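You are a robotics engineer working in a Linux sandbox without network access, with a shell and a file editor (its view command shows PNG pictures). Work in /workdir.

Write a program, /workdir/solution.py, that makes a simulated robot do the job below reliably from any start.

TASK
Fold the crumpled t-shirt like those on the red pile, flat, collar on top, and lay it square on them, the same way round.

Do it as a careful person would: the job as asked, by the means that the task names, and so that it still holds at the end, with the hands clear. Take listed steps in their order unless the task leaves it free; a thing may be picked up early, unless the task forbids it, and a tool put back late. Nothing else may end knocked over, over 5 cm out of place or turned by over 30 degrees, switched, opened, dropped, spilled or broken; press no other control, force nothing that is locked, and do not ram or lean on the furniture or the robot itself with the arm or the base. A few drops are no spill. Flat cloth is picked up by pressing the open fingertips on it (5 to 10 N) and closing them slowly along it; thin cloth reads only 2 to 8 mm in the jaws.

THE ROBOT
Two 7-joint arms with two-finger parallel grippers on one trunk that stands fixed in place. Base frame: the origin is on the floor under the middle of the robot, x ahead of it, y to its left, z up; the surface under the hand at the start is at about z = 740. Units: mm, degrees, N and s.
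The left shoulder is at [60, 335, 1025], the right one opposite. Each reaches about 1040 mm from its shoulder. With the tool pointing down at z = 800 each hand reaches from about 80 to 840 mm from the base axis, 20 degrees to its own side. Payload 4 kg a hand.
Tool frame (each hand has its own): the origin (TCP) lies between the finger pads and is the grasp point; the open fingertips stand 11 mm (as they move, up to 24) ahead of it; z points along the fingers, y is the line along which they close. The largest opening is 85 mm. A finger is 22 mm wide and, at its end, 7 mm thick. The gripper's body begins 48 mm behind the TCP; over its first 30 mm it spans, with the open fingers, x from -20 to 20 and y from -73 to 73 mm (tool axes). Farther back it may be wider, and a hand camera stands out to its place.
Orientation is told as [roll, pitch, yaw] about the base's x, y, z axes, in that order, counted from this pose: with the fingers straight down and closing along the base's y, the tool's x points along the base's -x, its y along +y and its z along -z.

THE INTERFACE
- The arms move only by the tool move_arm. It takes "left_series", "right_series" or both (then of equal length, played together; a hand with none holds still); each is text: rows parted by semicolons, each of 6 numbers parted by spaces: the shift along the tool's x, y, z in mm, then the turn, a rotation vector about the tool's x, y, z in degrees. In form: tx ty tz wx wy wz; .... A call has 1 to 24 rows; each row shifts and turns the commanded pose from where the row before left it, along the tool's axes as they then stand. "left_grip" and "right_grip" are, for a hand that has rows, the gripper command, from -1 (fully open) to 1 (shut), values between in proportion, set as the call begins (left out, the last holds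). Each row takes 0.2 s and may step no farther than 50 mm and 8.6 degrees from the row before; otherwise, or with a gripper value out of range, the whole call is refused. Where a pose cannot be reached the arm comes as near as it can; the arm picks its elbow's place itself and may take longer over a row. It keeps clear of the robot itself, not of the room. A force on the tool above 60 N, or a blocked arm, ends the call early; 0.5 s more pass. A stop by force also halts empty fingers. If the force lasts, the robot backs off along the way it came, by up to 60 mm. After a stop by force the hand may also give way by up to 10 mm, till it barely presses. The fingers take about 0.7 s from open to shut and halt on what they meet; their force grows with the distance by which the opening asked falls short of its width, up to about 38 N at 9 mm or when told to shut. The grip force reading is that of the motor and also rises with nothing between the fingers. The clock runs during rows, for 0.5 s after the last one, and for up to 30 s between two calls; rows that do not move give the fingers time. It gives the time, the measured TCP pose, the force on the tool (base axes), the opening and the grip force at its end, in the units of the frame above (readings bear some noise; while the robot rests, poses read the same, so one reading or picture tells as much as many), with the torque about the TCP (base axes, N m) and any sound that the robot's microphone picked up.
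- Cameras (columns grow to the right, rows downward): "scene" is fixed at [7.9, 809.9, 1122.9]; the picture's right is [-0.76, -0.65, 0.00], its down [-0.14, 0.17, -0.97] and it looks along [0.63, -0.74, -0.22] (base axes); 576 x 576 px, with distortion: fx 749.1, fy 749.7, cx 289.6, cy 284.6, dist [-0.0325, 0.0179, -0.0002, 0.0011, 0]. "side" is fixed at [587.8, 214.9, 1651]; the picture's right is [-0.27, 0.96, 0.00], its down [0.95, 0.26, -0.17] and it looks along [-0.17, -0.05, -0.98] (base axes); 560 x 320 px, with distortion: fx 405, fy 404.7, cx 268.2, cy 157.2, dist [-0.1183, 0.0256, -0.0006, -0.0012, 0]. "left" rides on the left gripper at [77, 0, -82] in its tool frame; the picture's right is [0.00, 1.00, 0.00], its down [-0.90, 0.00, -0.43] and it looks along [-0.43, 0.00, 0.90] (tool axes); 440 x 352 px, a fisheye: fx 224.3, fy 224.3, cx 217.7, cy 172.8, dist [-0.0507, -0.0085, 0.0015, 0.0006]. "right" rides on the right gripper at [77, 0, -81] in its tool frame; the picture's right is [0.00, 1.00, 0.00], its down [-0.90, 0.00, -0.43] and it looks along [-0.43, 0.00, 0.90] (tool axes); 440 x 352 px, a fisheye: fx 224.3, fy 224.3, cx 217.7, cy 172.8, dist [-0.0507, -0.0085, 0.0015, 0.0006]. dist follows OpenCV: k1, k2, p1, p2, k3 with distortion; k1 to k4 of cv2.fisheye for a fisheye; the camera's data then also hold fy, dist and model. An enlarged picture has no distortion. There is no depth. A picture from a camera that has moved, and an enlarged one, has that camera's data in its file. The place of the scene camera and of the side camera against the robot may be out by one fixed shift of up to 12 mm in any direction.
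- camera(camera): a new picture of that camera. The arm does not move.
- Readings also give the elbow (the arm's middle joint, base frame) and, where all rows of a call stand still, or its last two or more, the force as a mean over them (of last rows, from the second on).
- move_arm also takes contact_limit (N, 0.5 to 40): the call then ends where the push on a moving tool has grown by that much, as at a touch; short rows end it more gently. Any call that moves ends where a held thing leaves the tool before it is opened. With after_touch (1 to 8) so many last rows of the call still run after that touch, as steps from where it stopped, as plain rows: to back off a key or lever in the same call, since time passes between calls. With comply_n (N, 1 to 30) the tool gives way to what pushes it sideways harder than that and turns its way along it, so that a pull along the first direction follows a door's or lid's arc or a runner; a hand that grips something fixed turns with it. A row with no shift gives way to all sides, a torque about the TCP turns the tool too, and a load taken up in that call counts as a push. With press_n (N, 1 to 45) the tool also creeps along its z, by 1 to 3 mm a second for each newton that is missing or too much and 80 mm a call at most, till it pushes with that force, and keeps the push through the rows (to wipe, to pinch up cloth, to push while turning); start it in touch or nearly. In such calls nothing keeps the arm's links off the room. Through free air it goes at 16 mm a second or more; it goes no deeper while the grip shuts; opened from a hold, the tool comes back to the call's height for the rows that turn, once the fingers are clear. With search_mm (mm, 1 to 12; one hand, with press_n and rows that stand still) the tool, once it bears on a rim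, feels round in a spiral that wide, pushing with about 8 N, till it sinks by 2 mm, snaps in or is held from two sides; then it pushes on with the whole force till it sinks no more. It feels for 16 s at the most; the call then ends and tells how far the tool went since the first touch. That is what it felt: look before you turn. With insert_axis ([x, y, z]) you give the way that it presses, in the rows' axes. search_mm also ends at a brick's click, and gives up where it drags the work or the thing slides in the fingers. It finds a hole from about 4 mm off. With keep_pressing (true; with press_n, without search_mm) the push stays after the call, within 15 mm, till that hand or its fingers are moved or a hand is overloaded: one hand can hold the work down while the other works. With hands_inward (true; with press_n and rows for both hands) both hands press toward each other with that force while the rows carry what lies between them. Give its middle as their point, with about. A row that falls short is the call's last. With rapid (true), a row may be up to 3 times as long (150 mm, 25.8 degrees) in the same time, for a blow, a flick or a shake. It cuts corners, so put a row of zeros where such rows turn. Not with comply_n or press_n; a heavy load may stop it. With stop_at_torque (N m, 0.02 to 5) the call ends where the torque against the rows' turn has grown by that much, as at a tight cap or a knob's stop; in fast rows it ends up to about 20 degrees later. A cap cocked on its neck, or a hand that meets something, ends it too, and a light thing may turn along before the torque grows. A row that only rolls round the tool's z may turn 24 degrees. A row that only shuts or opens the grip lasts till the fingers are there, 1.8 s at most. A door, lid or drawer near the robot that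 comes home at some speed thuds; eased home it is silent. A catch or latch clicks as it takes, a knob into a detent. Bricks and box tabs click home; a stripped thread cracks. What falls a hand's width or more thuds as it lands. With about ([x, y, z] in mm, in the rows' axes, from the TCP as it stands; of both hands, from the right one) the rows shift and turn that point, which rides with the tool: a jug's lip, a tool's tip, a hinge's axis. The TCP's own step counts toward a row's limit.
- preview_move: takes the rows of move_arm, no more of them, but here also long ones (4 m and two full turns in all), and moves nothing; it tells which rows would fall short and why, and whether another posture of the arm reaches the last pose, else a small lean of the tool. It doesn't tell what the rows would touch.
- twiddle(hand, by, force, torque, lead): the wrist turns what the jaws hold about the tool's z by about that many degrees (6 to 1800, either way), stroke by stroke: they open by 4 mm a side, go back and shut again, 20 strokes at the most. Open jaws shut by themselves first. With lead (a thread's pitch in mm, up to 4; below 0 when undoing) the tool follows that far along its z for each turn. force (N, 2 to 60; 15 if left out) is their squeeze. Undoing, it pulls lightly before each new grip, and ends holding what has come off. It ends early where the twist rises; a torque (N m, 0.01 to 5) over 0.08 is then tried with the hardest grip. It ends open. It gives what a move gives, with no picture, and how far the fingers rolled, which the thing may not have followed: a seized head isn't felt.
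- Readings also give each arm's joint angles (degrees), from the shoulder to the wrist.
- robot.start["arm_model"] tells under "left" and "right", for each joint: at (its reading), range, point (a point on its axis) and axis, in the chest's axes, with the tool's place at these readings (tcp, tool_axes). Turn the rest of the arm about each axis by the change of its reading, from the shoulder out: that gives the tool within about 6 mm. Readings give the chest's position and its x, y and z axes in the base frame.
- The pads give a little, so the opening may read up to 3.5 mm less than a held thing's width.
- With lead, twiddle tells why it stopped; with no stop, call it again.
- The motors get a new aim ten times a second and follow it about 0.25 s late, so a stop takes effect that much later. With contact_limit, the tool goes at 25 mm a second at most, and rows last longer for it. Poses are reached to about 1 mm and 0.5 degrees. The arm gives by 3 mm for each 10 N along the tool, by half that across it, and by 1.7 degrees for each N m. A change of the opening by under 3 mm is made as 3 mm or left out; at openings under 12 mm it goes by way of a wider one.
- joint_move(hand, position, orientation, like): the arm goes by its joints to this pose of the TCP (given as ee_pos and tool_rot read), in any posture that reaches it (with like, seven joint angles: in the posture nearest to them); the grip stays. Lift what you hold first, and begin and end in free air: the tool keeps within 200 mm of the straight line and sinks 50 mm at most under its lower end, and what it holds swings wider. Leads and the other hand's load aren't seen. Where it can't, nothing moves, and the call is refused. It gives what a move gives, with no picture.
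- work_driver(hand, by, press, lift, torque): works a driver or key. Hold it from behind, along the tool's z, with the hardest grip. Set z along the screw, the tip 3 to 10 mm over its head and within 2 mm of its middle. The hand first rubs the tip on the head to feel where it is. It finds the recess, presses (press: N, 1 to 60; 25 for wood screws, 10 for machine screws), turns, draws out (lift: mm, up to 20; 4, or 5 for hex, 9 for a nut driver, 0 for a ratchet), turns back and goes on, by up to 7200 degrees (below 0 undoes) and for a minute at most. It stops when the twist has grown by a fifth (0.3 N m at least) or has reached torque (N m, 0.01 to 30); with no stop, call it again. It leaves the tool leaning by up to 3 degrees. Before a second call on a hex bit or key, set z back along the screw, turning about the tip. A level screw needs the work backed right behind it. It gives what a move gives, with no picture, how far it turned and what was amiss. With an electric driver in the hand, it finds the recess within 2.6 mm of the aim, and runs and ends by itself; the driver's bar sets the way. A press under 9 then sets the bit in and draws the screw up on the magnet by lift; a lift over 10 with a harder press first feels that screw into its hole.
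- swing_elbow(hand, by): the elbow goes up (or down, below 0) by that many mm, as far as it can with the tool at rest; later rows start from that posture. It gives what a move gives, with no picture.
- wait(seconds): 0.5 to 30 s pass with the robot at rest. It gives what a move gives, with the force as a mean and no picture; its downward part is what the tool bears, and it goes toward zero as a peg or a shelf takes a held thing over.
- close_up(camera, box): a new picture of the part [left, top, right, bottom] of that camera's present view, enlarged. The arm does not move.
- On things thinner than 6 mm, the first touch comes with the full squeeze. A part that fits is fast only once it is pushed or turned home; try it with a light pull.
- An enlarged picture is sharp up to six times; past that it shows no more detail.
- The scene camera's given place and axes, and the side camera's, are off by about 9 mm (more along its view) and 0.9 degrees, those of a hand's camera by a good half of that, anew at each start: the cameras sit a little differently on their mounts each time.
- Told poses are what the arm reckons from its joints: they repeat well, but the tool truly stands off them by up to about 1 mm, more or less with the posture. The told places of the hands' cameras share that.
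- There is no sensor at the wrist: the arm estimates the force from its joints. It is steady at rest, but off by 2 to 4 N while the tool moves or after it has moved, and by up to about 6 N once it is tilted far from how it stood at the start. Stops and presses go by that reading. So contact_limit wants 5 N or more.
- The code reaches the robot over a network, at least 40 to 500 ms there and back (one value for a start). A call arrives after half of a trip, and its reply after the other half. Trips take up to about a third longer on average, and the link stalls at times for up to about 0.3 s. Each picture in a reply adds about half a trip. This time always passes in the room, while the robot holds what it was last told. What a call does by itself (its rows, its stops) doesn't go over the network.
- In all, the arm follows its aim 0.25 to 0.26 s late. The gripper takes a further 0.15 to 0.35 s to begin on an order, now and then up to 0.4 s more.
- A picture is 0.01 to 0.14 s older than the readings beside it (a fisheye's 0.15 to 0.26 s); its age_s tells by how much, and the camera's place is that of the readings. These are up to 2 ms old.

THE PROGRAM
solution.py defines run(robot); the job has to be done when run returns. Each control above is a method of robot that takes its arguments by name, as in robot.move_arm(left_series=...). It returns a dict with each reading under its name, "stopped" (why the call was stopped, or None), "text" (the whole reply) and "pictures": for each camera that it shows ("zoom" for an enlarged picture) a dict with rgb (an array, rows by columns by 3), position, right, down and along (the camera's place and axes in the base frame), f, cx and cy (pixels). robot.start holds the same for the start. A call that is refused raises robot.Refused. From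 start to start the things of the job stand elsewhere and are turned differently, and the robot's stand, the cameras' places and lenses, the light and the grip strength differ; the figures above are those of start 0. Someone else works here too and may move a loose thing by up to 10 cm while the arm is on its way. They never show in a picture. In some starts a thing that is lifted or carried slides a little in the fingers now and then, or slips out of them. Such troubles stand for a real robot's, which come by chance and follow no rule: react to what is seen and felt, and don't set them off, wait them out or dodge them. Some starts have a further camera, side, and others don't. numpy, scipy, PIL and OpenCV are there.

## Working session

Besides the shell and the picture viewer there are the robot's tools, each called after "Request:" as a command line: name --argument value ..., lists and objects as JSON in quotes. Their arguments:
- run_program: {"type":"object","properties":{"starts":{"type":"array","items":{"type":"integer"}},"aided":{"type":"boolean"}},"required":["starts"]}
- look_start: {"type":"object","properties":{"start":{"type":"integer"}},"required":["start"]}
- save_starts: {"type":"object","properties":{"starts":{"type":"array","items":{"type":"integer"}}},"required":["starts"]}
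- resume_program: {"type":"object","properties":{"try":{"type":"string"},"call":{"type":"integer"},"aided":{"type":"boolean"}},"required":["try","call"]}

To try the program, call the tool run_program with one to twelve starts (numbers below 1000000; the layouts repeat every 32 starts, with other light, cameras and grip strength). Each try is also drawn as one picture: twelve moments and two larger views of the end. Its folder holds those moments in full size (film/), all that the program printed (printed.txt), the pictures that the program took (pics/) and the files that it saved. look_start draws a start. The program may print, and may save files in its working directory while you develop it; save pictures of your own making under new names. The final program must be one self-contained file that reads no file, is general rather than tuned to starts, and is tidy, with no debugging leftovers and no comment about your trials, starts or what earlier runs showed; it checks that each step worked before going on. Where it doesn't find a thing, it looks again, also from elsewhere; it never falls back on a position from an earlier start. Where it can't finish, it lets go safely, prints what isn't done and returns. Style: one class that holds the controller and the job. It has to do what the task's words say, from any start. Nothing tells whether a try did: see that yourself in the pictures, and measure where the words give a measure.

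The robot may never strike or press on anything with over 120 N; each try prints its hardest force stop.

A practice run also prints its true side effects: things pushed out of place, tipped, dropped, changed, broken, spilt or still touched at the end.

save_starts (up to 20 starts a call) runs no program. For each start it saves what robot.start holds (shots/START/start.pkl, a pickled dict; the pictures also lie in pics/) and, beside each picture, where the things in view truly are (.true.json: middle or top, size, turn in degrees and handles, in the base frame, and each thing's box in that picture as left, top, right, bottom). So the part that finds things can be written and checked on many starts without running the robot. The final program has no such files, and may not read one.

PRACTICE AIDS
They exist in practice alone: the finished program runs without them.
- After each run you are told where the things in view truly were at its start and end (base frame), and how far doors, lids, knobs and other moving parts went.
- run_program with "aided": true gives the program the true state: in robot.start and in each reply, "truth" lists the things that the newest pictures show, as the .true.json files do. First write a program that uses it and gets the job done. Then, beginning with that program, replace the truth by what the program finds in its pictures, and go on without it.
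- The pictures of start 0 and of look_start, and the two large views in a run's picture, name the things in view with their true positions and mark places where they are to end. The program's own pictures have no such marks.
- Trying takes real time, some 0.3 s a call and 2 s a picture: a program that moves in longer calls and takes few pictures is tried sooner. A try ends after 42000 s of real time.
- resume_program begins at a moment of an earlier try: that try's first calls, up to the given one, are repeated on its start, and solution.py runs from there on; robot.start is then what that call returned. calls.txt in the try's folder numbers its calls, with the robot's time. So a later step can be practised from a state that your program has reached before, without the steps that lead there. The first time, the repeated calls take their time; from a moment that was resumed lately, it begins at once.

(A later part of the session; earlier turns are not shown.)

```bash
cd /workdir; cat dev/src/b_see.py
```

```text
# The shirt, in a frame at its collar

HALF_OUTLINE = np.array([(0, 12), (25, 10), (51, 0), (75, 15), (130, 41), (185, 69), (243, 104),
                         (196, 180), (160, 178), (157, 435)], float)
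OUTLINE = mirrored(HALF_OUTLINE)
HALF_BODY, SHIRT_LENGTH = HALF_OUTLINE[-1]
SHOULDER_SEAM, SLEEVE_TIP, PRINT_MIDDLE = np.array([165.0, 59.0]), HALF_OUTLINE[6], np.array([0.0, 124.0])


def tucked(points, left, right, hem=SHIRT_LENGTH):
    """Outline points as they lie once all that is beyond these lines is folded away."""
    x = np.clip(points[:, 0], -right, left)
    top = np.interp(np.abs(x), *HALF_OUTLINE[:7].T)
    return np.stack([x, np.clip(points[:, 1], top, hem)], -1)


def packet_outline(width, depth):
    """The outline of a folded shirt."""
    shoulder = (width / 2, np.interp(width / 2, *HALF_OUTLINE[:7].T))
    return mirrored([*HALF_OUTLINE[:4], shoulder, (width / 2, depth - 6), (width / 2 - 6, depth)])


# Pictures. Top views have GRID millimetres a pixel, x up and y to the left, from this corner.

GRID, CORNER, VIEW_SHAPE = 2.0, np.array([1100.0, 1100.0]), (500, 1050)


def to_table(cells):
    return CORNER - GRID * np.asarray(cells, float)


def to_cells(points):
    return (CORNER - np.asarray(points, float)) / GRID


VIEW_POINTS = to_table(np.moveaxis(np.indices(VIEW_SHAPE), 0, -1))


def project(picture, points):
    """Pixels of points in the base frame; those out of sight get negative ones."""
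    d = points - np.asarray(picture["position"])
    x, y, z = (d @ np.asarray(picture[axis]) for axis in ("right", "down", "along"))
    if picture.get("model") == "fisheye":
        radius = np.hypot(x, y) + 1e-9
        angle = np.arctan2(radius, z)
        scale = angle * np.polyval([*picture["dist"][::-1], 1], angle ** 2) / radius
        hidden = angle > 1.3
    else:
        scale, hidden = 1 / np.maximum(z, 1e-6), z <= 0
    pixels = np.stack([x * scale * picture["f"] + picture["cx"],
                       y * scale * picture.get("fy", picture["f"]) + picture["cy"]], -1)
    pixels[hidden] = -1e4
    return pixels


def top_view(picture, height):
    """The picture as it falls on a level plane; black where it shows nothing."""
    pixels = project(picture, np.dstack([VIEW_POINTS, np.full(VIEW_SHAPE, height)])).astype(np.float32)
    return cv2.remap(np.ascontiguousarray(picture["rgb"]), pixels[..., 0], pixels[..., 1], cv2.INTER_LINEAR)


def regions(mask, least):
    """The connected parts of a mask that cover so many square millimetres, the largest first."""
    labels, count = ndimage.label(mask)
    sizes = np.bincount(labels.ravel(), minlength=count + 1)[1:] * GRID ** 2
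    return [labels == k + 1 for k in np.argsort(-sizes) if sizes[k] >= least]


def area(mask):
    return mask.sum() * GRID ** 2


def middle(mask):
    return VIEW_POINTS[mask].mean(0)


def filled(polygon):
    mask = np.zeros(VIEW_SHAPE, np.uint8)
    cv2.fillPoly(mask, [np.round(to_cells(polygon)[:, ::-1] * 16).astype(np.int32)], 1, shift=4)
    return mask > 0


def grown(mask, by):
    return cv2.distanceTransform((~mask).astype(np.uint8), cv2.DIST_L2, 5) <= by / GRID


def contour(mask):
    """The outer edge of a mask's largest part, anticlockwise, in steps of 4 mm."""
    found = cv2.findContours(mask.astype(np.uint8), cv2.RETR_EXTERNAL, cv2.CHAIN_APPROX_NONE)[0]
    points = to_table(max(found, key=cv2.contourArea)[:, 0, ::-1])
    points = ndimage.gaussian_filter1d(points, 1, axis=0, mode="wrap")
    return resample(points if cv2.contourArea(points.astype(np.float32), True) > 0 else points[::-1], 4)


def edge_distance(mask):
    """A function that gives the distance of table points from the mask's edge, negative inside."""
    inside = mask.astype(np.uint8)
    field = cv2.distanceTransform(1 - inside, cv2.DIST_L2, 5) - cv2.distanceTransform(inside, cv2.DIST_L2, 5)
    field = GRID * (field - np.sign(field) / 2)
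    return lambda points: ndimage.map_coordinates(field, np.moveaxis(to_cells(points), -1, 0), order=1, mode="nearest")


def red_mask(image):
    r, g, b = np.moveaxis(cv2.GaussianBlur(image.astype(np.float32), (0, 0), 0.8), -1, 0)
    return (r > 1.55 * g + 5) & (r > 1.4 * b + 5)


def cloth_and_print(view):
    """Where a top view shows cloth, and where the white print on it."""
    red = red_mask(view)
    holes = ndimage.binary_fill_holes(red) & ~red
    for gap in regions(holes, 5000):
        holes &= ~gap
    bright = view[..., 1] > (1.7 * np.median(view[..., 1][red]) if red.any() else 0)
    return red | holes, holes & bright


def topmost_shirt(view, white):
    """The shirt with this print in a top view of the pile, whose own cloth is of a deeper red."""
    stack = max(regions(cloth_and_print(view)[0], 0), key=lambda part: area(part & grown(white, 20)))
    r, g, b = np.moveaxis(cv2.GaussianBlur(view.astype(np.float32), (0, 0), 0.8), -1, 0)
    pallor = (g + b) / (r + 1)
    bare = ndimage.binary_opening(stack & (pallor < 0.86 * np.median(pallor[stack])))
    return ndimage.binary_fill_holes(regions(stack & ~grown(bare, 6), 0)[0])


def find_edge(views, inside, axis, sign, span):
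    """The coordinate at which the table ends, going from a point on it along one base axis.

    span is the range of the other coordinate over which the edge is looked for.
    """
    first, last = np.sort((CORNER[1 - axis] - np.array(span)) / GRID).astype(int)
    steps = []
    for view in views:
        shade = np.log(cv2.GaussianBlur(view.astype(np.float32), (0, 0), 1.5) + 8)
        step = np.abs(np.roll(shade, 4, axis) - np.roll(shade, -4, axis)).max(-1)
        steps.append(np.where(grown(red_mask(view), 40) | grown(view.max(-1) == 0, 16), 0, step))
    profile = np.percentile(np.moveaxis(np.max(steps, 0), axis, 0)[:, max(first, 0):last], 30, axis=1)
    cells = np.arange(int(to_cells(inside)[axis]), 4 if sign > 0 else len(profile) - 5, -sign)
    found = np.flatnonzero(profile[cells] > 0.06)
    cells = cells[found[0]:found[0] + 9] if len(found) else cells[-1:]
    return CORNER[axis] - GRID * cells[profile[cells].argmax()]


def mount_errors(sightings):
    """How each hand's camera truly sits, from views of one point.

    A sighting is a hand, its tool's axes, its camera's told place and a point on the line of
    sight. Returns a shift and a turn for each hand, the point, and the largest misfit.
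    """
    spread = np.array([3, 3, 3, 0.3, 0.3, 0.3])

    def misfit(p):
        errors = []
        for hand, axes, position, seen in sightings:
            mount = p[3:].reshape(2, 6)[HANDS.index(hand)] * spread
            ray = Rotation.from_rotvec(axes @ mount[3:], degrees=True).apply(seen - position)
            errors += list(np.cross(p[:3] - position - axes @ mount[:3], ray / length(ray)))
        return np.r_[errors, p[3:]]

    fit = optimize.least_squares(misfit, np.r_[sightings[0][3], np.zeros(12)])
    return dict(zip(HANDS, fit.x[3:].reshape(2, 6) * spread)), fit.x[:3], np.abs(fit.fun[:-12]).max()


def robust_fit(misfit, start, leeway):
    """Fits a frame and further lengths, these within a leeway, heeding outliers less and less."""
    room = np.r_[[np.inf] * 3, [leeway] * (len(start) - 3)]
    bounds = start - room, start + room
    for scale in (12, 3):
        start = optimize.least_squares(misfit, start, bounds=bounds, loss="cauchy", f_scale=scale,
                                       x_scale=[1, 1, 0.3] + [1] * (len(start) - 3)).x
    return start


def fit_packet(mask, centre, headings):
    """Frame, width and depth of the folded shirt round that place, and the fit's mean error."""
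    distance, size = edge_distance(mask), np.array([180.0, 220.0])
    points = resample(packet_outline(*size), 6)

    def misfit(p):
        return np.r_[distance(place(p[:3], points * p[3:] / size)), 0.3 * (p[3:] - size)]

    fits = [robust_fit(misfit, np.r_[centre + size[1] / 2 * unit(a), a, size], 80) for a in headings]
    return min(((p[:3], p[3:], np.minimum(np.abs(misfit(p)), 8).mean()) for p in fits), key=lambda fit: fit[2])


def find_pile(view, near=None):
    """The best fit of a folded shirt round any print in the view (or near a place), or None."""
    cloth, white = cloth_and_print(view)
    prints = [middle(part & white) for part in regions(grown(white, 12), 3000)]
    fits = [fit_packet(cloth, centre, range(0, 360, 45)) for centre in prints
            if near is None or length(centre - near) < 170]
    return min((fit for fit in fits if fit[2] < 4), key=lambda fit: fit[2], default=None)


def fit_outline(mask, frame, lines, visible):
    """Fits the shirt's outline to the mask; lines holds the fold line of each tucked side.

    Returns the frame, the shirt's length, the lines, and the errors along the visible part of the body.
    """
    distance, points = edge_distance(mask), resample(OUTLINE, 8)
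    start = np.r_[frame, SHIRT_LENGTH - 10, list(lines.values())]

    def outline(p):
        limit = {1: 999, -1: 999, **dict(zip(lines, p[4:]))}
        return tucked(points + (points[:, 1:] > 400) * [0, 20], limit[1], limit[-1], p[3])

    def misfit(p):
        return np.r_[distance(place(p[:3], outline(p))) * weight, 0.1 * (p - start)[3:]]

    weight = visible(place(frame, outline(start))) * np.where(np.abs(outline(start)[:, 0]) > HALF_BODY + 8, 0.4, 1)
    p = robust_fit(misfit, start, 45)
    return p[:3], p[3], dict(zip(lines, p[4:])), np.abs(misfit(p))[:len(points)][weight == 1]


def corners(edge):
    """The indices of a contour's outward corners, and by how many degrees it turns at each point."""
    turn = wrap(heading(np.roll(edge, -9, 0) - edge) - heading(edge - np.roll(edge, 9, 0)))
    return np.flatnonzero((turn > 45) & (turn == ndimage.maximum_filter1d(turn, 15, mode="wrap"))), turn


def find_hem(mask, frame=None):
    """The hem's corners, the shirt's left one first, if it lies stretched out (about as in that frame); else None."""
    edge, distance = contour(mask), edge_distance(mask)
    best, found = 1.0, None
    for i, j in itertools.permutations(corners(edge)[0], 2):
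        width, up = length(edge[j] - edge[i]), heading(edge[j] - edge[i]) + 90
        if 250 < width < 340 and (j - i) % len(edge) * 4 < 1.25 * width and (frame is None or abs(wrap(up - frame[2])) < 45):
            bow = distance(np.linspace(edge[i], edge[j], 24)[2:-2])
            sides = [edge[(i - 32) % len(edge)] - edge[(i - 8) % len(edge)],
                     edge[(j + 32) % len(edge)] - edge[(j + 8) % len(edge)]]
            slant = np.abs(wrap(heading(np.array(sides)) - up)).max()
            score = max(bow.max() / 18, -bow.min() / 22, slant / 22, abs(width - 2 * HALF_BODY) / 64)
            if score < best:
                best, found = score, edge[[i, j]]
    return found


def find_pinch(mask, tip, yaw=None):
    """For each hand, place and yaw of the pinch nearest to a tip that has both fingertips on the cloth.

    A given yaw is preferred as long as the arm can follow it.
    """
    offsets = np.stack(np.meshgrid(*[np.arange(-90, 91, 3)] * 2, (yaw or 0) + np.arange(0, 180, 15)), -1).reshape(-1, 3)
    frames = offsets + np.r_[tip, 0]
    fingers = place(frames[:, None], mirrored([(19, -8), (19, 8)]))
    cost = length(offsets[:, :2]) + 2 * np.maximum(edge_distance(mask)(fingers) + 4, 0).sum(-1)
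    if yaw is not None:
        cost += 14 * np.abs(unit(frames[:, 2] - yaw)[:, 1])
    places = np.c_[frames[:, :2], np.zeros(len(frames))]
    return {hand: frames[(cost + np.minimum(3 * effort({hand: places}, {hand: frames[:, 2]}), 35)).argmin()]
            for hand in HANDS}
```

```bash
cd /workdir; cat dev/src/c_ctl.py
```

```text
class Trouble(Exception):
    """A step didn't go as planned."""


class OutOfReach(Trouble):
    """The arms can't follow a plan."""


class OutOfTries(Exception):
    """The shirt has been handled so often that going on is of no use."""


class ShirtFolder:
    """The controller of both arms, and the job."""

    def __init__(self, robot):
        self.robot = robot
        self.state = dict(robot.start)
        self.mounts = {hand: np.zeros(6) for hand in HANDS}
        self.edges = np.array([[150.0, -350.0], [950.0, 450.0]])
        self.pile, self.pile_size, self.pile_top = None, None, TABLE + 36
        self.shirt_place, self.shirt_length, self.held = None, SHIRT_LENGTH, None
        self.pinches, self.last_lay, self.shunned = 0, np.zeros(3), []
        self.random = np.random.default_rng(0)

    # The room

    @property
    def pile_middle(self):
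        return place(self.pile, (0, self.pile_size[1] / 2))

    def pile_distance(self, points):
        """The distance of places on the table from the pile, negative on it."""
        half, depth = self.pile_size[0] / 2 + 8, self.pile_size[1] + 8
        return box_distance(within(self.pile, points), np.array([-half, -8]), np.array([half, depth]))

    def table_margin(self, points):
        return -box_distance(points, *self.edges)

    def clearance(self, points):
        """The distance of points from the table, the pile and what may stand round the table."""
        x, y, z = np.moveaxis(points, -1, 0)
        (_, right), (far, left) = self.edges
        free = np.minimum.reduce([z - TABLE, far - x, left + 220 - y, y - right + 220])
        if self.pile is None:
            return free
        return np.minimum(free, np.hypot(np.maximum(self.pile_distance(points[..., :2]), 0),
                                         np.maximum(z - self.pile_top - 6, 0)))

    # Moving the arms

    def call(self, control, **arguments):
        try:
            reply = getattr(self.robot, control)(**arguments)
        except self.robot.Refused as refusal:
            raise Trouble(f"{control} was refused: {refusal}") from None
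        self.state.update(reply)
        return reply

    def axes(self, hand):
        return Rotation.from_euler("xyz", self.state[hand + "_tool_rot"], degrees=True).as_matrix() * [-1, 1, -1]

    def pose(self, hand):
        axes = self.axes(hand)
        yaw, roll, pitch = Rotation.from_matrix(axes * [1, -1, -1]).as_euler("ZXY", degrees=True)
        return np.r_[self.state[hand + "_ee_pos"] + tip_offset(axes), yaw, -pitch, roll]

    def holds(self, hand):
        return 0.7 < self.state[hand + "_width"] < 18

    def rows_for(self, tracks, step, turn):
        """The poses, row by row, that take the hands along their tracks together."""
        stops = {}
        for hand, track in tracks.items():
            stops[hand] = np.vstack([self.pose(hand), track])
            out = heading(stops[hand][:, :2] - SHOULDER[hand][:2])
            stops[hand][:, 3] = out + wrap(stops[hand][:, 3] - out)
        stops = np.stack(list(stops.values()), 1)
        rows = []
        for a, b in zip(stops, stops[1:]):
            for count in itertools.count(1):
                poses = np.linspace(a, b, count + 1)
                tcp, axes = tool_frame(poses)
                cosine = ((axes[1:] * axes[:-1]).sum((-1, -2)) - 1) / 2
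                if length(np.diff(tcp, axis=0)).max() <= step and cosine.min() >= np.cos(np.radians(turn)):
                    break
            rows += list(poses[1:])
        return dict(zip(tracks, np.swapaxes(rows, 0, 1)))

    def series(self, rows):
        """These poses as the steps that move_arm takes."""
        arguments = {}
        for hand, poses in rows.items():
            tcp, axes = tool_frame(np.vstack([self.pose(hand), poses]))
            back = np.swapaxes(axes[:-1], 1, 2)
            shifts = (back @ np.diff(tcp, axis=0)[..., None])[..., 0]
            turns = Rotation.from_matrix(back @ axes[1:]).as_rotvec(degrees=True)
            arguments[hand + "_series"] = ";".join(" ".join(f"{v:.3f}" for v in row) for row in np.hstack([shifts, turns]))
        return arguments

    def rehearse(self, tracks):
        """Makes sure that the arms, as they stand, can follow these tracks."""
        for step in (150, 250, 500):
            rows = self.rows_for(tracks, step, step / 6)
            if len(next(iter(rows.values()))) <= 24:
                break
        if "fall short" in self.call("preview_move", **self.series(rows))["text"]:
            raise OutOfReach("the arms would fall short")

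    def move(self, tracks, step=45, opening=None, rest=0, **options):
        """Takes the hands through their poses. Returns whether a touch (contact_limit) ended it."""
        if step > 50:
            options["rapid"] = True
        if opening is not None:
            options.update({hand + "_grip": 1 - 2 * opening / 85 for hand in tracks})
        holders = [hand for hand in tracks if opening is None and self.holds(hand)]
        while True:
            rows = self.rows_for(tracks, step, 22 if step > 50 else 7.5)
            rows = {hand: np.vstack([poses] + [poses[-1:]] * rest) for hand, poses in rows.items()}
            part = {hand: poses[:24] for hand, poses in rows.items()}
            stopped = self.call("move_arm", **self.series(part), **options)["stopped"]
            if not all(map(self.holds, holders)):
                raise Trouble("the cloth slipped from the fingers")
            if stopped and "contact_limit" in options and "as was asked" in stopped:
                return True
            if stopped:
                raise Trouble(f"the arm {stopped}")
            for hand, poses in part.items():
                if length(self.pose(hand)[:3] - poses[-1, :3]) > 16:
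                    raise OutOfReach(f"the {hand} hand fell short")
            tracks, rest = {hand: poses[24:] for hand, poses in rows.items()}, 0
            if not len(next(iter(tracks.values()))):
                return False

    def grip(self, hands, opening):
        self.call("move_arm", **{hand + "_series": "0 0 0 0 0 0" for hand in hands},
                  **{hand + "_grip": 1 - 2 * opening / 85 for hand in hands})

    def parked(self, hand):
        y = np.clip(SIDE[hand] * 620, self.edges[0, 1] - 80, self.edges[1, 1] + 80)
        return np.array([430, y, TABLE + 280, SIDE[hand] * 30, 0, 0], float)

    def eased(self, tracks, give, drift=LOOSE_DRIFT):
        """Tracks turned as far as reach and clearance demand, their cost and the strain left.

        A hand without a track is taken to be parked.
        """
        count = len(next(iter(tracks.values())))
        wanted = {hand: np.array(tracks.get(hand, [self.parked(hand)] * count), float) for hand in HANDS}
        gives = {hand: np.broadcast_to(give, (count, 3)) * float(hand in tracks) for hand in HANDS}
        poses, cost, left = ease(wanted, gives, drift, self.clearance)
        return {hand: poses[hand] for hand in tracks}, cost, left

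    def plans_for(self, tracks, give, drift=LOOSE_DRIFT):
        """What eased gives for each side that the hands' cameras may be on, the best first."""
        plans = [(None, np.inf, np.inf)]
        for flips in itertools.product((False, True), repeat=len(tracks)):
            wanted = {hand: turned_round(track) if flip else np.array(track, float)
                      for (hand, track), flip in zip(tracks.items(), flips)}
            twist = [np.abs(wrap(w[:, 3] - heading(w[:, :2] - SHOULDER[hand][:2]))).max()
                     for hand, w in wanted.items()]
            if max(twist) < 170:
                poses, cost, left = self.eased(wanted, give, drift)
                plans.append((poses, cost + sum(twist) / 200, left))
        return sorted(plans, key=lambda plan: plan[1])

    def fold_plans(self, tracks, give):
        """The plans for the two tracks of a fold, whichever hand takes which, the best first."""
        return sorted((plan for order in (HANDS, HANDS[::-1])
                       for plan in self.plans_for(dict(zip(order, tracks)), give, FOLD_DRIFT)), key=lambda plan: plan[1])

    def travel(self, goals, **options):
        """A quick move through free air; a hand without a goal is parked."""
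        goals = {hand: goals.get(hand, self.parked(hand)) for hand in HANDS}
        tracks = self.rows_for({hand: [pose] for hand, pose in goals.items()}, 250, 50)
        count = len(tracks["left"])
        tracks = self.eased(tracks, np.full((count, 3), 25.0))[0]
        rows = self.rows_for(tracks, 20, 7.5)
        gap = gaps(*(arm_model(hand, rows[hand], self.clearance)[0] for hand in HANDS)).min(-1)
        if gap.min() < min(60, gap[0] - 6, gap[-1] - 6):
            raise OutOfReach("the arms would pass too near each other")
        self.move(tracks, step=135, **options)

    def bearing(self, hand, pose):
        return heading(pose[:2] - SHOULDER[hand][:2])

    def wound_up(self, hand):
        """Whether an arm's first joint has turned far away from its hand, and so toward its stop."""
        return abs(self.state[hand + "_joint angles"][0] + SIDE[hand] * self.bearing(hand, self.pose(hand))) > 70

    def unwind(self, hand, pose):
        """Takes an arm to a pose by its joints, into the posture with the elbow up."""
        tcp, axes = tool_frame(pose)
        turn = Rotation.from_matrix(axes * [-1, 1, -1]).as_euler("xyz", degrees=True)
        out = self.bearing(hand, pose)
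        self.call("joint_move", hand=hand, position=tcp.tolist(), orientation=turn.tolist(),
                  like=[float(-SIDE[hand] * out), 10, 0, 80, 0, 80, float(SIDE[hand] * wrap(out - pose[3]))])

    def rise(self, hands):
        """Lifts those of these hands that are low."""
        for hand in hands:
            if self.pose(hand)[2] < TABLE + 140:
                with suppress(Trouble):
                    self.move({hand: [np.r_[self.pose(hand)[:2], TABLE + 170, self.pose(hand)[3:]]]})

    def park(self):
        """Takes both hands aside, with the arms in their plain posture."""
        try:
            self.travel({})
        except OutOfReach:
            self.rise(HANDS)
            with suppress(Trouble):
                self.unwind("right", self.parked("right"))
        for hand in HANDS:
            if self.wound_up(hand) or length(self.pose(hand)[:3] - self.parked(hand)[:3]) > 40:
                self.unwind(hand, self.parked(hand))

    # Handling cloth. A plan holds each hand's poses: over the pinch, at the pinch, those that
    # carry the cloth, and one that leads away after it is let go.

    def touch_down(self, poses):
        """Lowers the hands to their poses, each of them stopping early where it meets something."""
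        if self.move({hand: [pose] for hand, pose in poses.items()}, step=10, contact_limit=13):
            for hand, pose in poses.items():
                if len(poses) > 1 and self.state[hand + "_ft_force"][2] < 8:
                    self.touch_down({hand: pose})

    def approach(self, plans, opening):
        """Brings the open hands over the pinches of the first plan that the arms can follow; returns that plan."""
        for plan in plans:
            self.park()
            with suppress(Trouble):
                higher = {hand: poses[:1] + [0, 0, 50, 0, 0, 0] for hand, poses in plan.items()}
                for hand, poses in self.eased(higher, 25)[0].items():
                    self.unwind(hand, poses[0])
            with suppress(OutOfReach):
                self.travel({hand: poses[0] for hand, poses in plan.items()}, opening=opening)
                self.rehearse({hand: poses[1:-1] for hand, poses in plan.items()})
                return plan
        raise OutOfReach("the arms would fall short")

    def pinch(self, plans, opening, thickness=0):
        """Presses the open fingertips on the cloth and closes them; once more, a little aside, if they get too little.

        Returns the plan that is to be followed.
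        """
        plan = self.approach(plans, opening)
        self.pinches += 1
        if self.pinches > MOST_PINCHES:
            raise OutOfTries("the shirt couldn't be folded")
        spots, rise = {hand: poses[1] for hand, poses in plan.items()}, -36
        for last in (False, True):
            self.move({hand: [np.r_[spot[:2], self.pose(hand)[2] + rise, spot[3:]]] for hand, spot in spots.items()},
                      opening=opening)
            self.touch_down(spots)
            self.grip(spots, 0)
            weak = [hand for hand in spots if not self.holds(hand) or not last and self.state[hand + "_width"] < thickness]
            if not weak:
                return plan
            self.grip(plan if last else weak, opening)
            aside = {hand: unit(heading(spots[hand][:2] - self.shirt_place)) * (7 if thickness else -5) for hand in weak}
            spots, rise = {hand: spots[hand] + np.r_[aside[hand], -1.5, 0, 0, 0] for hand in weak}, 20
        raise Trouble("a pinch missed the cloth")

    def leave(self, poses):
        """Takes the open hands off the cloth."""
        try:
            self.move({hand: [pose] for hand, pose in poses.items()})
        except OutOfReach:
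            self.rise(poses)

    def lay_down(self, tracks, step, release):
        """Follows the tracks, gently to their last pose but one, lets go there and leaves by the last."""
        self.move({hand: poses[:-2] for hand, poses in tracks.items()}, step=step)
        self.move({hand: poses[-2:-1] for hand, poses in tracks.items()}, contact_limit=15)
        self.grip(tracks, release)
        self.leave({hand: poses[-1] for hand, poses in tracks.items()})

    def smooth_down(self, tracks, forward):
        """Like lay_down, but the fingers open on the cloth and stroke it forward, which undoes their pleat."""
        def short_of_end(back, up):
            return {hand: np.r_[poses[-2, :2] - back * forward, TABLE + up, poses[-2, 3:]] for hand, poses in tracks.items()}

        self.move({hand: [*poses[:-3], short_of_end(85, 65)[hand], short_of_end(22, 24)[hand]]
                   for hand, poses in tracks.items()}, step=49)
        self.touch_down(short_of_end(36, 1))
        self.grip(tracks, 44)
        self.move({hand: [pose] for hand, pose in short_of_end(6, -1.5).items()}, contact_limit=15)
        self.leave(short_of_end(6, 70))

    # Looking

    def picture(self, hand, box=None):
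        """A picture from a hand's camera, or a part of it enlarged, with the camera's true place."""
        if box is None:
            picture = dict(self.call("camera", camera=hand)["pictures"][hand])
        else:
            picture = dict(self.call("close_up", camera=hand, box=box)["pictures"]["zoom"])
        axes, mount = self.axes(hand), self.mounts[hand]
        picture["position"] = picture["position"] + axes @ mount[:3]
        for axis in ("right", "down", "along"):
            picture[axis] = Rotation.from_rotvec(axes @ mount[3:], degrees=True).apply(picture[axis])
        return picture

    def look(self, centre, half, hand=None, turn=0):
        """Holds a hand over a place; returns its camera's whole picture and that place enlarged."""
        hand = hand or ("left" if centre[1] > 0 else "right")
        out = self.bearing(hand, centre)
        back = max(45, length(centre - SHOULDER[hand][:2]) - 580)
        lean = np.degrees(np.arctan2(back - 45, 520)) * unit(turn)
        pose = np.r_[centre - back * unit(out), TABLE + 440, out + turn, 18 + lean[0], -lean[1]]
        try:
            self.travel({hand: pose}, opening=85, rest=2)
        except OutOfReach:
            self.park()
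            self.travel({hand: pose}, opening=85, rest=2)
        whole = self.picture(hand)
        rim = project(whole, np.c_[centre + half * unit(np.arange(0, 360, 30)), np.full(12, TABLE)])
        size = whole["rgb"].shape[1::-1]
        box = np.r_[np.clip(rim.min(0), 0, size), np.clip(rim.max(0), 0, size)]
        return whole, self.picture(hand, [int(v) for v in box])

    def survey(self):
        """Finds the pile, the table's edges and, roughly, the shirt."""
        for hand in HANDS:
            self.unwind(hand, np.array([400, SIDE[hand] * 280, TABLE + 450, 0, 28, 0], float))
        self.call("wait", seconds=0.5)
        pictures = {hand: self.picture(hand) for hand in HANDS}
        elsewhere = (self.look(np.array([550.0, y]), 300)[0] for y in (-250, 250, 1, 550))
        for group in itertools.chain([pictures.values()], ([picture] for picture in elsewhere)):
            fits = [fit for fit in (find_pile(top_view(picture, self.pile_top)) for picture in group) if fit]
            if fits:
                break
        else:
            raise Trouble("the pile wasn't found")
        self.pile, self.pile_size, _ = min(fits, key=lambda fit: fit[2])
        views, centre = {hand: top_view(picture, TABLE) for hand, picture in pictures.items()}, self.pile_middle
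        ends = [find_edge([views[hand]], centre, 1, SIDE[hand], centre[0] + [-80, 250]) for hand in HANDS[::-1]]
        self.edges = np.c_[[find_edge(views.values(), centre, 0, sign, ends) for sign in (-1, 1)], ends]
        self.calibrate()
        self.shirt_place = self.shirt_hint(pictures.values())

    def calibrate(self):
        """Finds how the hands' cameras sit, and the pile's height, from views of its print."""
        for _ in range(3):
            self.measure_pile()
            near_pile = self.pile_distance(VIEW_POINTS) < 0
            sightings = []
            for hand, turn in itertools.product(HANDS, (-70, 0, 70)):
                picture = self.look(self.pile_middle, 170, hand, turn)[1]
                white = cloth_and_print(top_view(picture, self.pile_top))[1] & near_pile
                if area(white) > 500:
                    sightings.append((hand, self.axes(hand), picture["position"], np.r_[middle(white), self.pile_top]))
            if len(sightings) > 4:
                mounts, point, misfit = mount_errors(sightings)
                if misfit < 2.5:
                    self.mounts, self.pile_top = mounts, point[2]
                    break
        self.pile_size = self.measure_pile()

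    def measure_pile(self):
        """Brings the pile's frame up to date from straight above; returns its size."""
        for hand, half in ((None, 190), (None, 300), ("left", 300), ("right", 300)):
            fit = find_pile(top_view(self.look(self.pile_middle, half, hand)[1], self.pile_top), self.pile_middle)
            if fit:
                before, self.pile = self.pile_middle, fit[0]
                if length(self.pile_middle - before) < 40:
                    break
        if not fit:
            raise Trouble("the pile isn't to be seen")
        return fit[1]

    def pile_shadow(self, picture):
        """What the pile covers in a picture's top view of the table."""
        foot = place(self.pile, packet_outline(*self.pile_size))
        eye = picture["position"]
        top = eye[:2] + (foot - eye[:2]) * (eye[2] - TABLE) / (eye[2] - self.pile_top)
        return grown(filled(cv2.convexHull(np.vstack([foot, top]).astype(np.float32))[:, 0]), 14)

    def loose_cloth(self, picture, height=3):
        """The largest piece of cloth beside the pile in a picture (or None), and the print in it."""
        cloth, white = cloth_and_print(top_view(picture, TABLE + height))
        cloth &= ~self.pile_shadow(picture) & (self.table_margin(VIEW_POINTS) > -100)
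        parts = regions(ndimage.binary_opening(cloth, iterations=2), 6000)
        if not parts:
            return None, white
        shirt = regions(cloth & grown(parts[0], 10), 0)[0]
        return shirt, white & shirt

    def shirt_hint(self, pictures):
        """About where these pictures show the shirt, or None."""
        found = [mask for mask in (self.loose_cloth(picture)[0] for picture in pictures) if mask is not None]
        return middle(max(found, key=area)) if found else None

    def see_shirt(self, height=3):
        """The shirt's mask and its print in a top view, seen from straight above; empty if it isn't on the table."""
        elsewhere = [np.array([self.edges[0, 0] + 330, y]) for y in np.linspace(*self.edges[:, 1], 6)[1:-1]]
        pile_checked = False
        for _ in range(10):
            if self.shirt_place is None and not elsewhere:
                break
            centre = elsewhere.pop(0) if self.shirt_place is None else self.shirt_place
            whole, enlarged = self.look(centre, 320)
            fit = find_pile(top_view(whole, self.pile_top), self.pile_middle)
            if not pile_checked and fit and length(place(fit[0], (0, fit[1][1] / 2)) - self.pile_middle) > 30:
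                pile_checked = True
                with suppress(Trouble):
                    self.measure_pile()
            self.shirt_place = self.shirt_hint([whole])
            if self.shirt_place is not None and length(self.shirt_place - centre) < 110:
                shirt, white = self.loose_cloth(enlarged, height)
                if shirt is None or (grown(shirt, 5) & (top_view(enlarged, TABLE + height).max(-1) == 0)).any():
                    return self.loose_cloth(whole, height)
                return shirt, white
        return np.zeros((2,) + VIEW_SHAPE, bool)
```

```bash
cd /workdir; cat dev/src/d_job.py
```

```text
    # Laying the shirt out. A lay ends with the hands at a frame's origin, moving along its
    # heading, with the cloth behind them.

    def crowding(self, frames, body, fringe):
        """How badly cloth lies in each frame: its body and its fringe, over an edge or by the pile."""
        total = 0
        for points, margin, scale in ((body, 22, 9), (fringe, 8, 35)):
            points = place(frames[:, None], points)
            for free in (self.table_margin(points), self.pile_distance(points) - 25):
                total = total + (np.maximum(margin - free, 0).max(-1) / scale) ** 2
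        return total

    def frames_for(self, body, fringe, then):
        """The frames that have room for the cloth, and what each costs, the next steps included."""
        (near, right), (_, left) = self.edges
        frames = np.stack(np.meshgrid(np.arange(near + 24, 900, 20), np.arange(max(right, -700), min(left, 700), 15),
                                      np.arange(-180, 180, 10)), -1).reshape(-1, 3)
        frames = frames[self.table_margin(place(frames[:, None], body[::3])).min(-1) > -10]
        cost = self.crowding(frames, np.vstack([body, (body[::2] + body.mean(0)) / 2, body.mean(0)]), fringe)
        frames, cost = frames[cost < cost.min() + 40], cost[cost < cost.min() + 40]
        return frames, cost + then(frames)

    def plan_lay(self, pinches, span, hang, room, give, flips=(False,), check=lambda frame: 0):
        """Chooses where to lay the cloth, and with which hands; returns the frame and plans for it.

        pinches holds one pinch or two, the latter with the cloth on the left of the line from
        the second to the first. room holds the frames that come into question and their costs;
        check gives a closer estimate of what the next steps cost.
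        """
        frames, cost = room
        stations = np.array([(0, hang + 55, hang + 28), (0, 62, 52), (0, 12, 5), (0, 0, 70)], float)
        landing = place(frames[:, None], list(itertools.product(np.linspace(-span / 2, span / 2, 7), (0, 35, 70))))
        cost = cost + 1000 * (self.pile_distance(landing).min(-1) < 32)
        cost = cost + sum(40 * alike(frames, frame) for frame in self.shunned)
        options = []
        for order, flip in itertools.product(itertools.permutations(HANDS, len(pinches)), flips):
            across = np.array([1, -1]) * (-span if flip else span) / 2
            grasp = {hand: pinch[hand] for hand, pinch in zip(order, pinches) if hand in pinch}
            tips = {hand: raised(frames, stations + [x, 0, 0]) for hand, x in zip(order, across)}
            if not grasp:
                continue
            turn = np.zeros(len(frames))
            if len(order) == 2:
                turn = (wrap(heading(tips["left"][:, 0] - tips["right"][:, 0]) - 90)
                        - wrap(heading(grasp["left"] - grasp["right"]) - 90))
            start = effort({hand: np.array([[*grasp[hand][:2], 0]]) for hand in order},
                           {hand: grasp[hand][2] for hand in order})
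            total = cost + effort(tips)[:, :3].sum(-1) + 2 * start + (turn / 60) ** 2 + flip
            for _ in range(6):
                k = total.argmin()
                options.append((total[k], cost[k], frames[k], (grasp, {hand: tips[hand][k] for hand in order}, turn[k])))
                total = np.where(alike(frames, frames[k]), np.inf, total)
        choices = []
        for _, own, frame, way in sorted(options, key=lambda option: option[0])[:8]:
            ways = self.plans_for(self.lay_tracks(*way), give)
            _, total, left = ways[0]
            later = check(frame) if left <= MOST_STRAIN else 0
            choices.append((left > MOST_STRAIN or own > 1000, own + total / 2 + 4 * left ** 2 + later,
                            frame, workable(ways, total + 50)))
            if left < 1.6 and later < 12:
                break
        impossible, _, frame, plans = min(choices, key=lambda choice: choice[:2])
        self.last_lay = frame
        if impossible:
            raise OutOfReach("the arms can't lay the shirt out")
        return frame, plans

    def lay_tracks(self, grasp, tips, turn):
        """The hands' poses from these pinches through these places, turning by so many degrees."""
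        start, (*goal, high) = np.mean(list(grasp.values()), 0)[:2], np.mean(list(tips.values()), 0)[0]
        inward = self.shirt_place - start
        inward *= min(1, 55 / max(length(inward), 1))
        centre, high = 0.6 * (start + inward) + 0.4 * np.array(goal), high - 10
        if self.pile_distance(np.linspace(start + inward, goal, 12)).min() < 70:
            centre, high = start + inward, high + 60
        floor = self.pile_top - TABLE + 4 if self.pile_distance(start) < 0 and len(grasp) == 1 else 0
        tracks = {}
        for hand, stations in tips.items():
            spot, yaw = grasp[hand][:2], grasp[hand][2]
            midway = centre + length(spot - start) * unit(heading(spot - start) + 0.6 * turn)
            track = [(*spot, floor + 90, yaw), (*spot, floor - 0.5, yaw), (*(spot + inward - 0.04 * (spot - start)), floor + 110, yaw),
                     (*midway, high, yaw + 0.6 * turn), *[(*s, yaw + turn) for s in stations]]
            tracks[hand] = np.c_[track, np.zeros((len(track), 2))] + [0, 0, TABLE, 0, 0, 0]
        return tracks

    def spanned(self, plan, span, part):
        """A part of a plan with the hands no farther apart than this."""
        tracks = {hand: poses[part].copy() for hand, poses in plan.items()}
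        apart = tracks["left"][:, :2] - tracks["right"][:, :2]
        for hand, poses in tracks.items():
            poses[:, :2] -= SIDE[hand] * apart / 2 * np.maximum(1 - span / length(apart), 0)[:, None]
        return self.eased(tracks, LOOSE_GIVE[part])[0]

    def hang_and_lay(self, frame, plans, smooth=False):
        """Lifts the cloth with both hands, pulls it just taut between them and lays it out."""
        plan = self.pinch(plans, 32)
        apart = length(plan["left"][:, :2] - plan["right"][:, :2])
        span = min(0.95 * apart[1], apart[4])
        self.move(self.spanned(plan, span, slice(2, 5)), step=49)
        taut = self.move({hand: poses[4:5] for hand, poses in plan.items()}, contact_limit=6)
        span = max(span, length(self.pose("left")[:2] - self.pose("right")[:2]) - (18 if taut else 4))
        if smooth:
            self.smooth_down(self.spanned(plan, span, slice(4, None)), unit(frame[2]))
        else:
            self.lay_down(self.spanned(plan, span, slice(4, None)), 49, 32)
        self.held, self.shirt_place = place(frame, mirrored([(span / 2, 12)])), place(frame, (0, 170))

    def pinchable(self, shirt):
        """The part of the shirt's mask where fingers have the table under them and room."""
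        return shirt & (self.table_margin(VIEW_POINTS) > 8) & (self.pile_distance(VIEW_POINTS) > 22)

    def draw_out(self, pinch, in_hand=False):
        """Hangs the shirt from one pinch and lays it as a strip, whose far end is one of its corners."""
        def then(frames):
            return 2 * shared_effort(frames, [(0, 20, 150), (0, 420, 150)]).min(0)

        body = resample(mirrored([(20, -10), (70, 200), (70, 440)]), 70)
        room = self.frames_for(body, mirrored([(110, 330), (60, 520)]), then)
        frame, plans = self.plan_lay([pinch], 0, 475, room, LOOSE_GIVE)
        plan = plans[0] if in_hand else self.pinch(plans, 32)
        self.lay_down({hand: poses[4 if in_hand else 2:] for hand, poses in plan.items()}, 49, 32)
        self.held, self.shirt_place = place(frame, [(1, 0), (-1, 0)]), place(frame, (0, 230))

    def take_back(self):
        """Draws the shirt off the pile."""
        self.shirt_place = place(self.pile, (0, 80))
        self.draw_out({hand: np.r_[self.shirt_place, self.bearing(hand, self.shirt_place)] for hand in HANDS})

    def spread(self, shirt, tips):
        """Hangs the shirt from two tips and lays it out."""
        def then(frames):
            return 2 * shared_effort(frames, mirrored([(130, 310, 0)]), 0).min(0) + (frames[:, 2] / 45) ** 2

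        pinches = [find_pinch(self.pinchable(shirt), tip) for tip in tips]
        if within(np.r_[tips[0], heading(tips[0] - tips[1]) - 90], self.shirt_place)[1] < 0:
            pinches.reverse()
        body = resample(mirrored([(235, -5), (160, 60), (150, 345)]), 70)
        room = self.frames_for(body, mirrored([(255, 0), (200, 150), (150, 400)]), then)
        self.hang_and_lay(*self.plan_lay(pinches, 450, 335, room, LOOSE_GIVE, flips=(False, True)))

    def fold_effort(self, frames):
        """A quick estimate of how hard a shirt that lies flat in each of these frames is to fold and stack."""
        total = (shared_effort(frames, mirrored([(58, 225, 0)]), 90) + shared_effort(frames, mirrored([(58, 85, 280)]))
                 + sum(shared_effort(self.pile[None], mirrored([point])) for point in ((58, 20, 260), (58, 190, 50)))).min(0)
        for side in (1, -1):
            total += (2 * shared_effort(frames, [(side * 100, down, 0) for down in (44, 410)], 0)
                      + shared_effort(frames, [(-side * 70, down, 180) for down in (44, 410)])).min(0)
        turn = wrap(frames[:, 2] - self.pile[2])
        return total + (wrap(frames[:, 2]) / 70) ** 2 + (turn / 45) ** 2 + (turn / 55) ** 4

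    def fold_cost(self, frame):
        """What it costs to fold and stack a shirt that lies flat in this frame, and the greatest strain in it."""
        plans = [self.tuck_plans(frame, side, 84, 175)[0] for side in (1, -1)] + [self.stack_plans(frame)[0]]
        return sum(plan[1] for plan in plans), max(plan[2] for plan in plans)

    def lay_flat(self, shirt, tips, by_hem):
        """Hangs the shirt from its hem or its shoulders and lays it, the same side up, where it can be folded.

        tips holds the shirt's left corner and its right one. Returns the frame meant for the shirt.
        """
        sign, held, span, hang = (-1, SHIRT_LENGTH - 7, 297, 415) if by_hem else (1, 70, 324, 350)

        def collar(frames):
            return np.append(place(frames, (0, -sign * held)), frames[..., 2:] + 180 * by_hem, -1)

        pinches = [find_pinch(self.pinchable(shirt), tip, heading(tips[0] - tips[1])) for tip in tips[::sign]]
        body, sleeves = resample(tucked(OUTLINE, 160, 160), 60), mirrored(HALF_OUTLINE[5:8])
        room = self.frames_for(sign * (body - [0, held]), sign * (sleeves - [0, held]),
                               lambda frames: self.fold_effort(collar(frames)))
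        frame, plans = self.plan_lay(pinches, span, hang, room, NEAT_GIVE, check=lambda frame: self.fold_cost(collar(frame))[0])
        self.hang_and_lay(frame, plans, smooth=True)
        return collar(frame)

    def nearest_tips(self, shirt, points):
        edge = contour(self.pinchable(shirt))
        return edge[length(edge[:, None] - points).argmin(0)]

    def turn_over(self, shirt, frame):
        """Hangs the flat shirt from one side and lays it with its other face up; returns the frame meant for it."""
        choices = []
        for side in (1, -1):
            ends = (np.array([SLEEVE_TIP, HALF_OUTLINE[-1]]) * [side, 1])[::-side]
            tips = self.nearest_tips(shirt, place(frame, ends))
            cost = shared_effort(frame[None], np.c_[ends, [100, 100]]).min() + length(tips - place(frame, ends)).sum() / 40
            choices.append((cost, tips))
        pinches = [find_pinch(self.pinchable(shirt), tip) for tip in min(choices, key=lambda choice: choice[0])[1]]
        first, second = (pinch["left"][:2] for pinch in pinches)
        held = np.r_[(first + second) / 2, heading(first - second) - 90]

        def laid(points):
            return within(held, place(frame, points)) * [-1, 1] + [0, 12]

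        def then(frames):
            total = 0
            for down, weight in ((415, 2), (70, 1)):
                left, right = np.swapaxes(raised(frames, np.c_[laid([(-140, down), (140, down)]), [0, 0]]), 0, 1)
                up = heading(left - right) - 90
                total += weight * np.minimum(effort({"left": left, "right": right}, dict.fromkeys(HANDS, up)), 25)
            return total + (wrap(up) / 50) ** 2

        room = self.frames_for(laid(resample(tucked(OUTLINE, 150, 150), 60)), laid(mirrored(HALF_OUTLINE[6:8])), then)
        goal, plans = self.plan_lay(pinches, length(first - second) + 10, 405, room, LOOSE_GIVE, flips=(True,))
        self.hang_and_lay(goal, plans)
        collar, hem = place(goal, laid([(0, 0), (0, SHIRT_LENGTH)]))
        return np.r_[collar, heading(collar - hem)]
```

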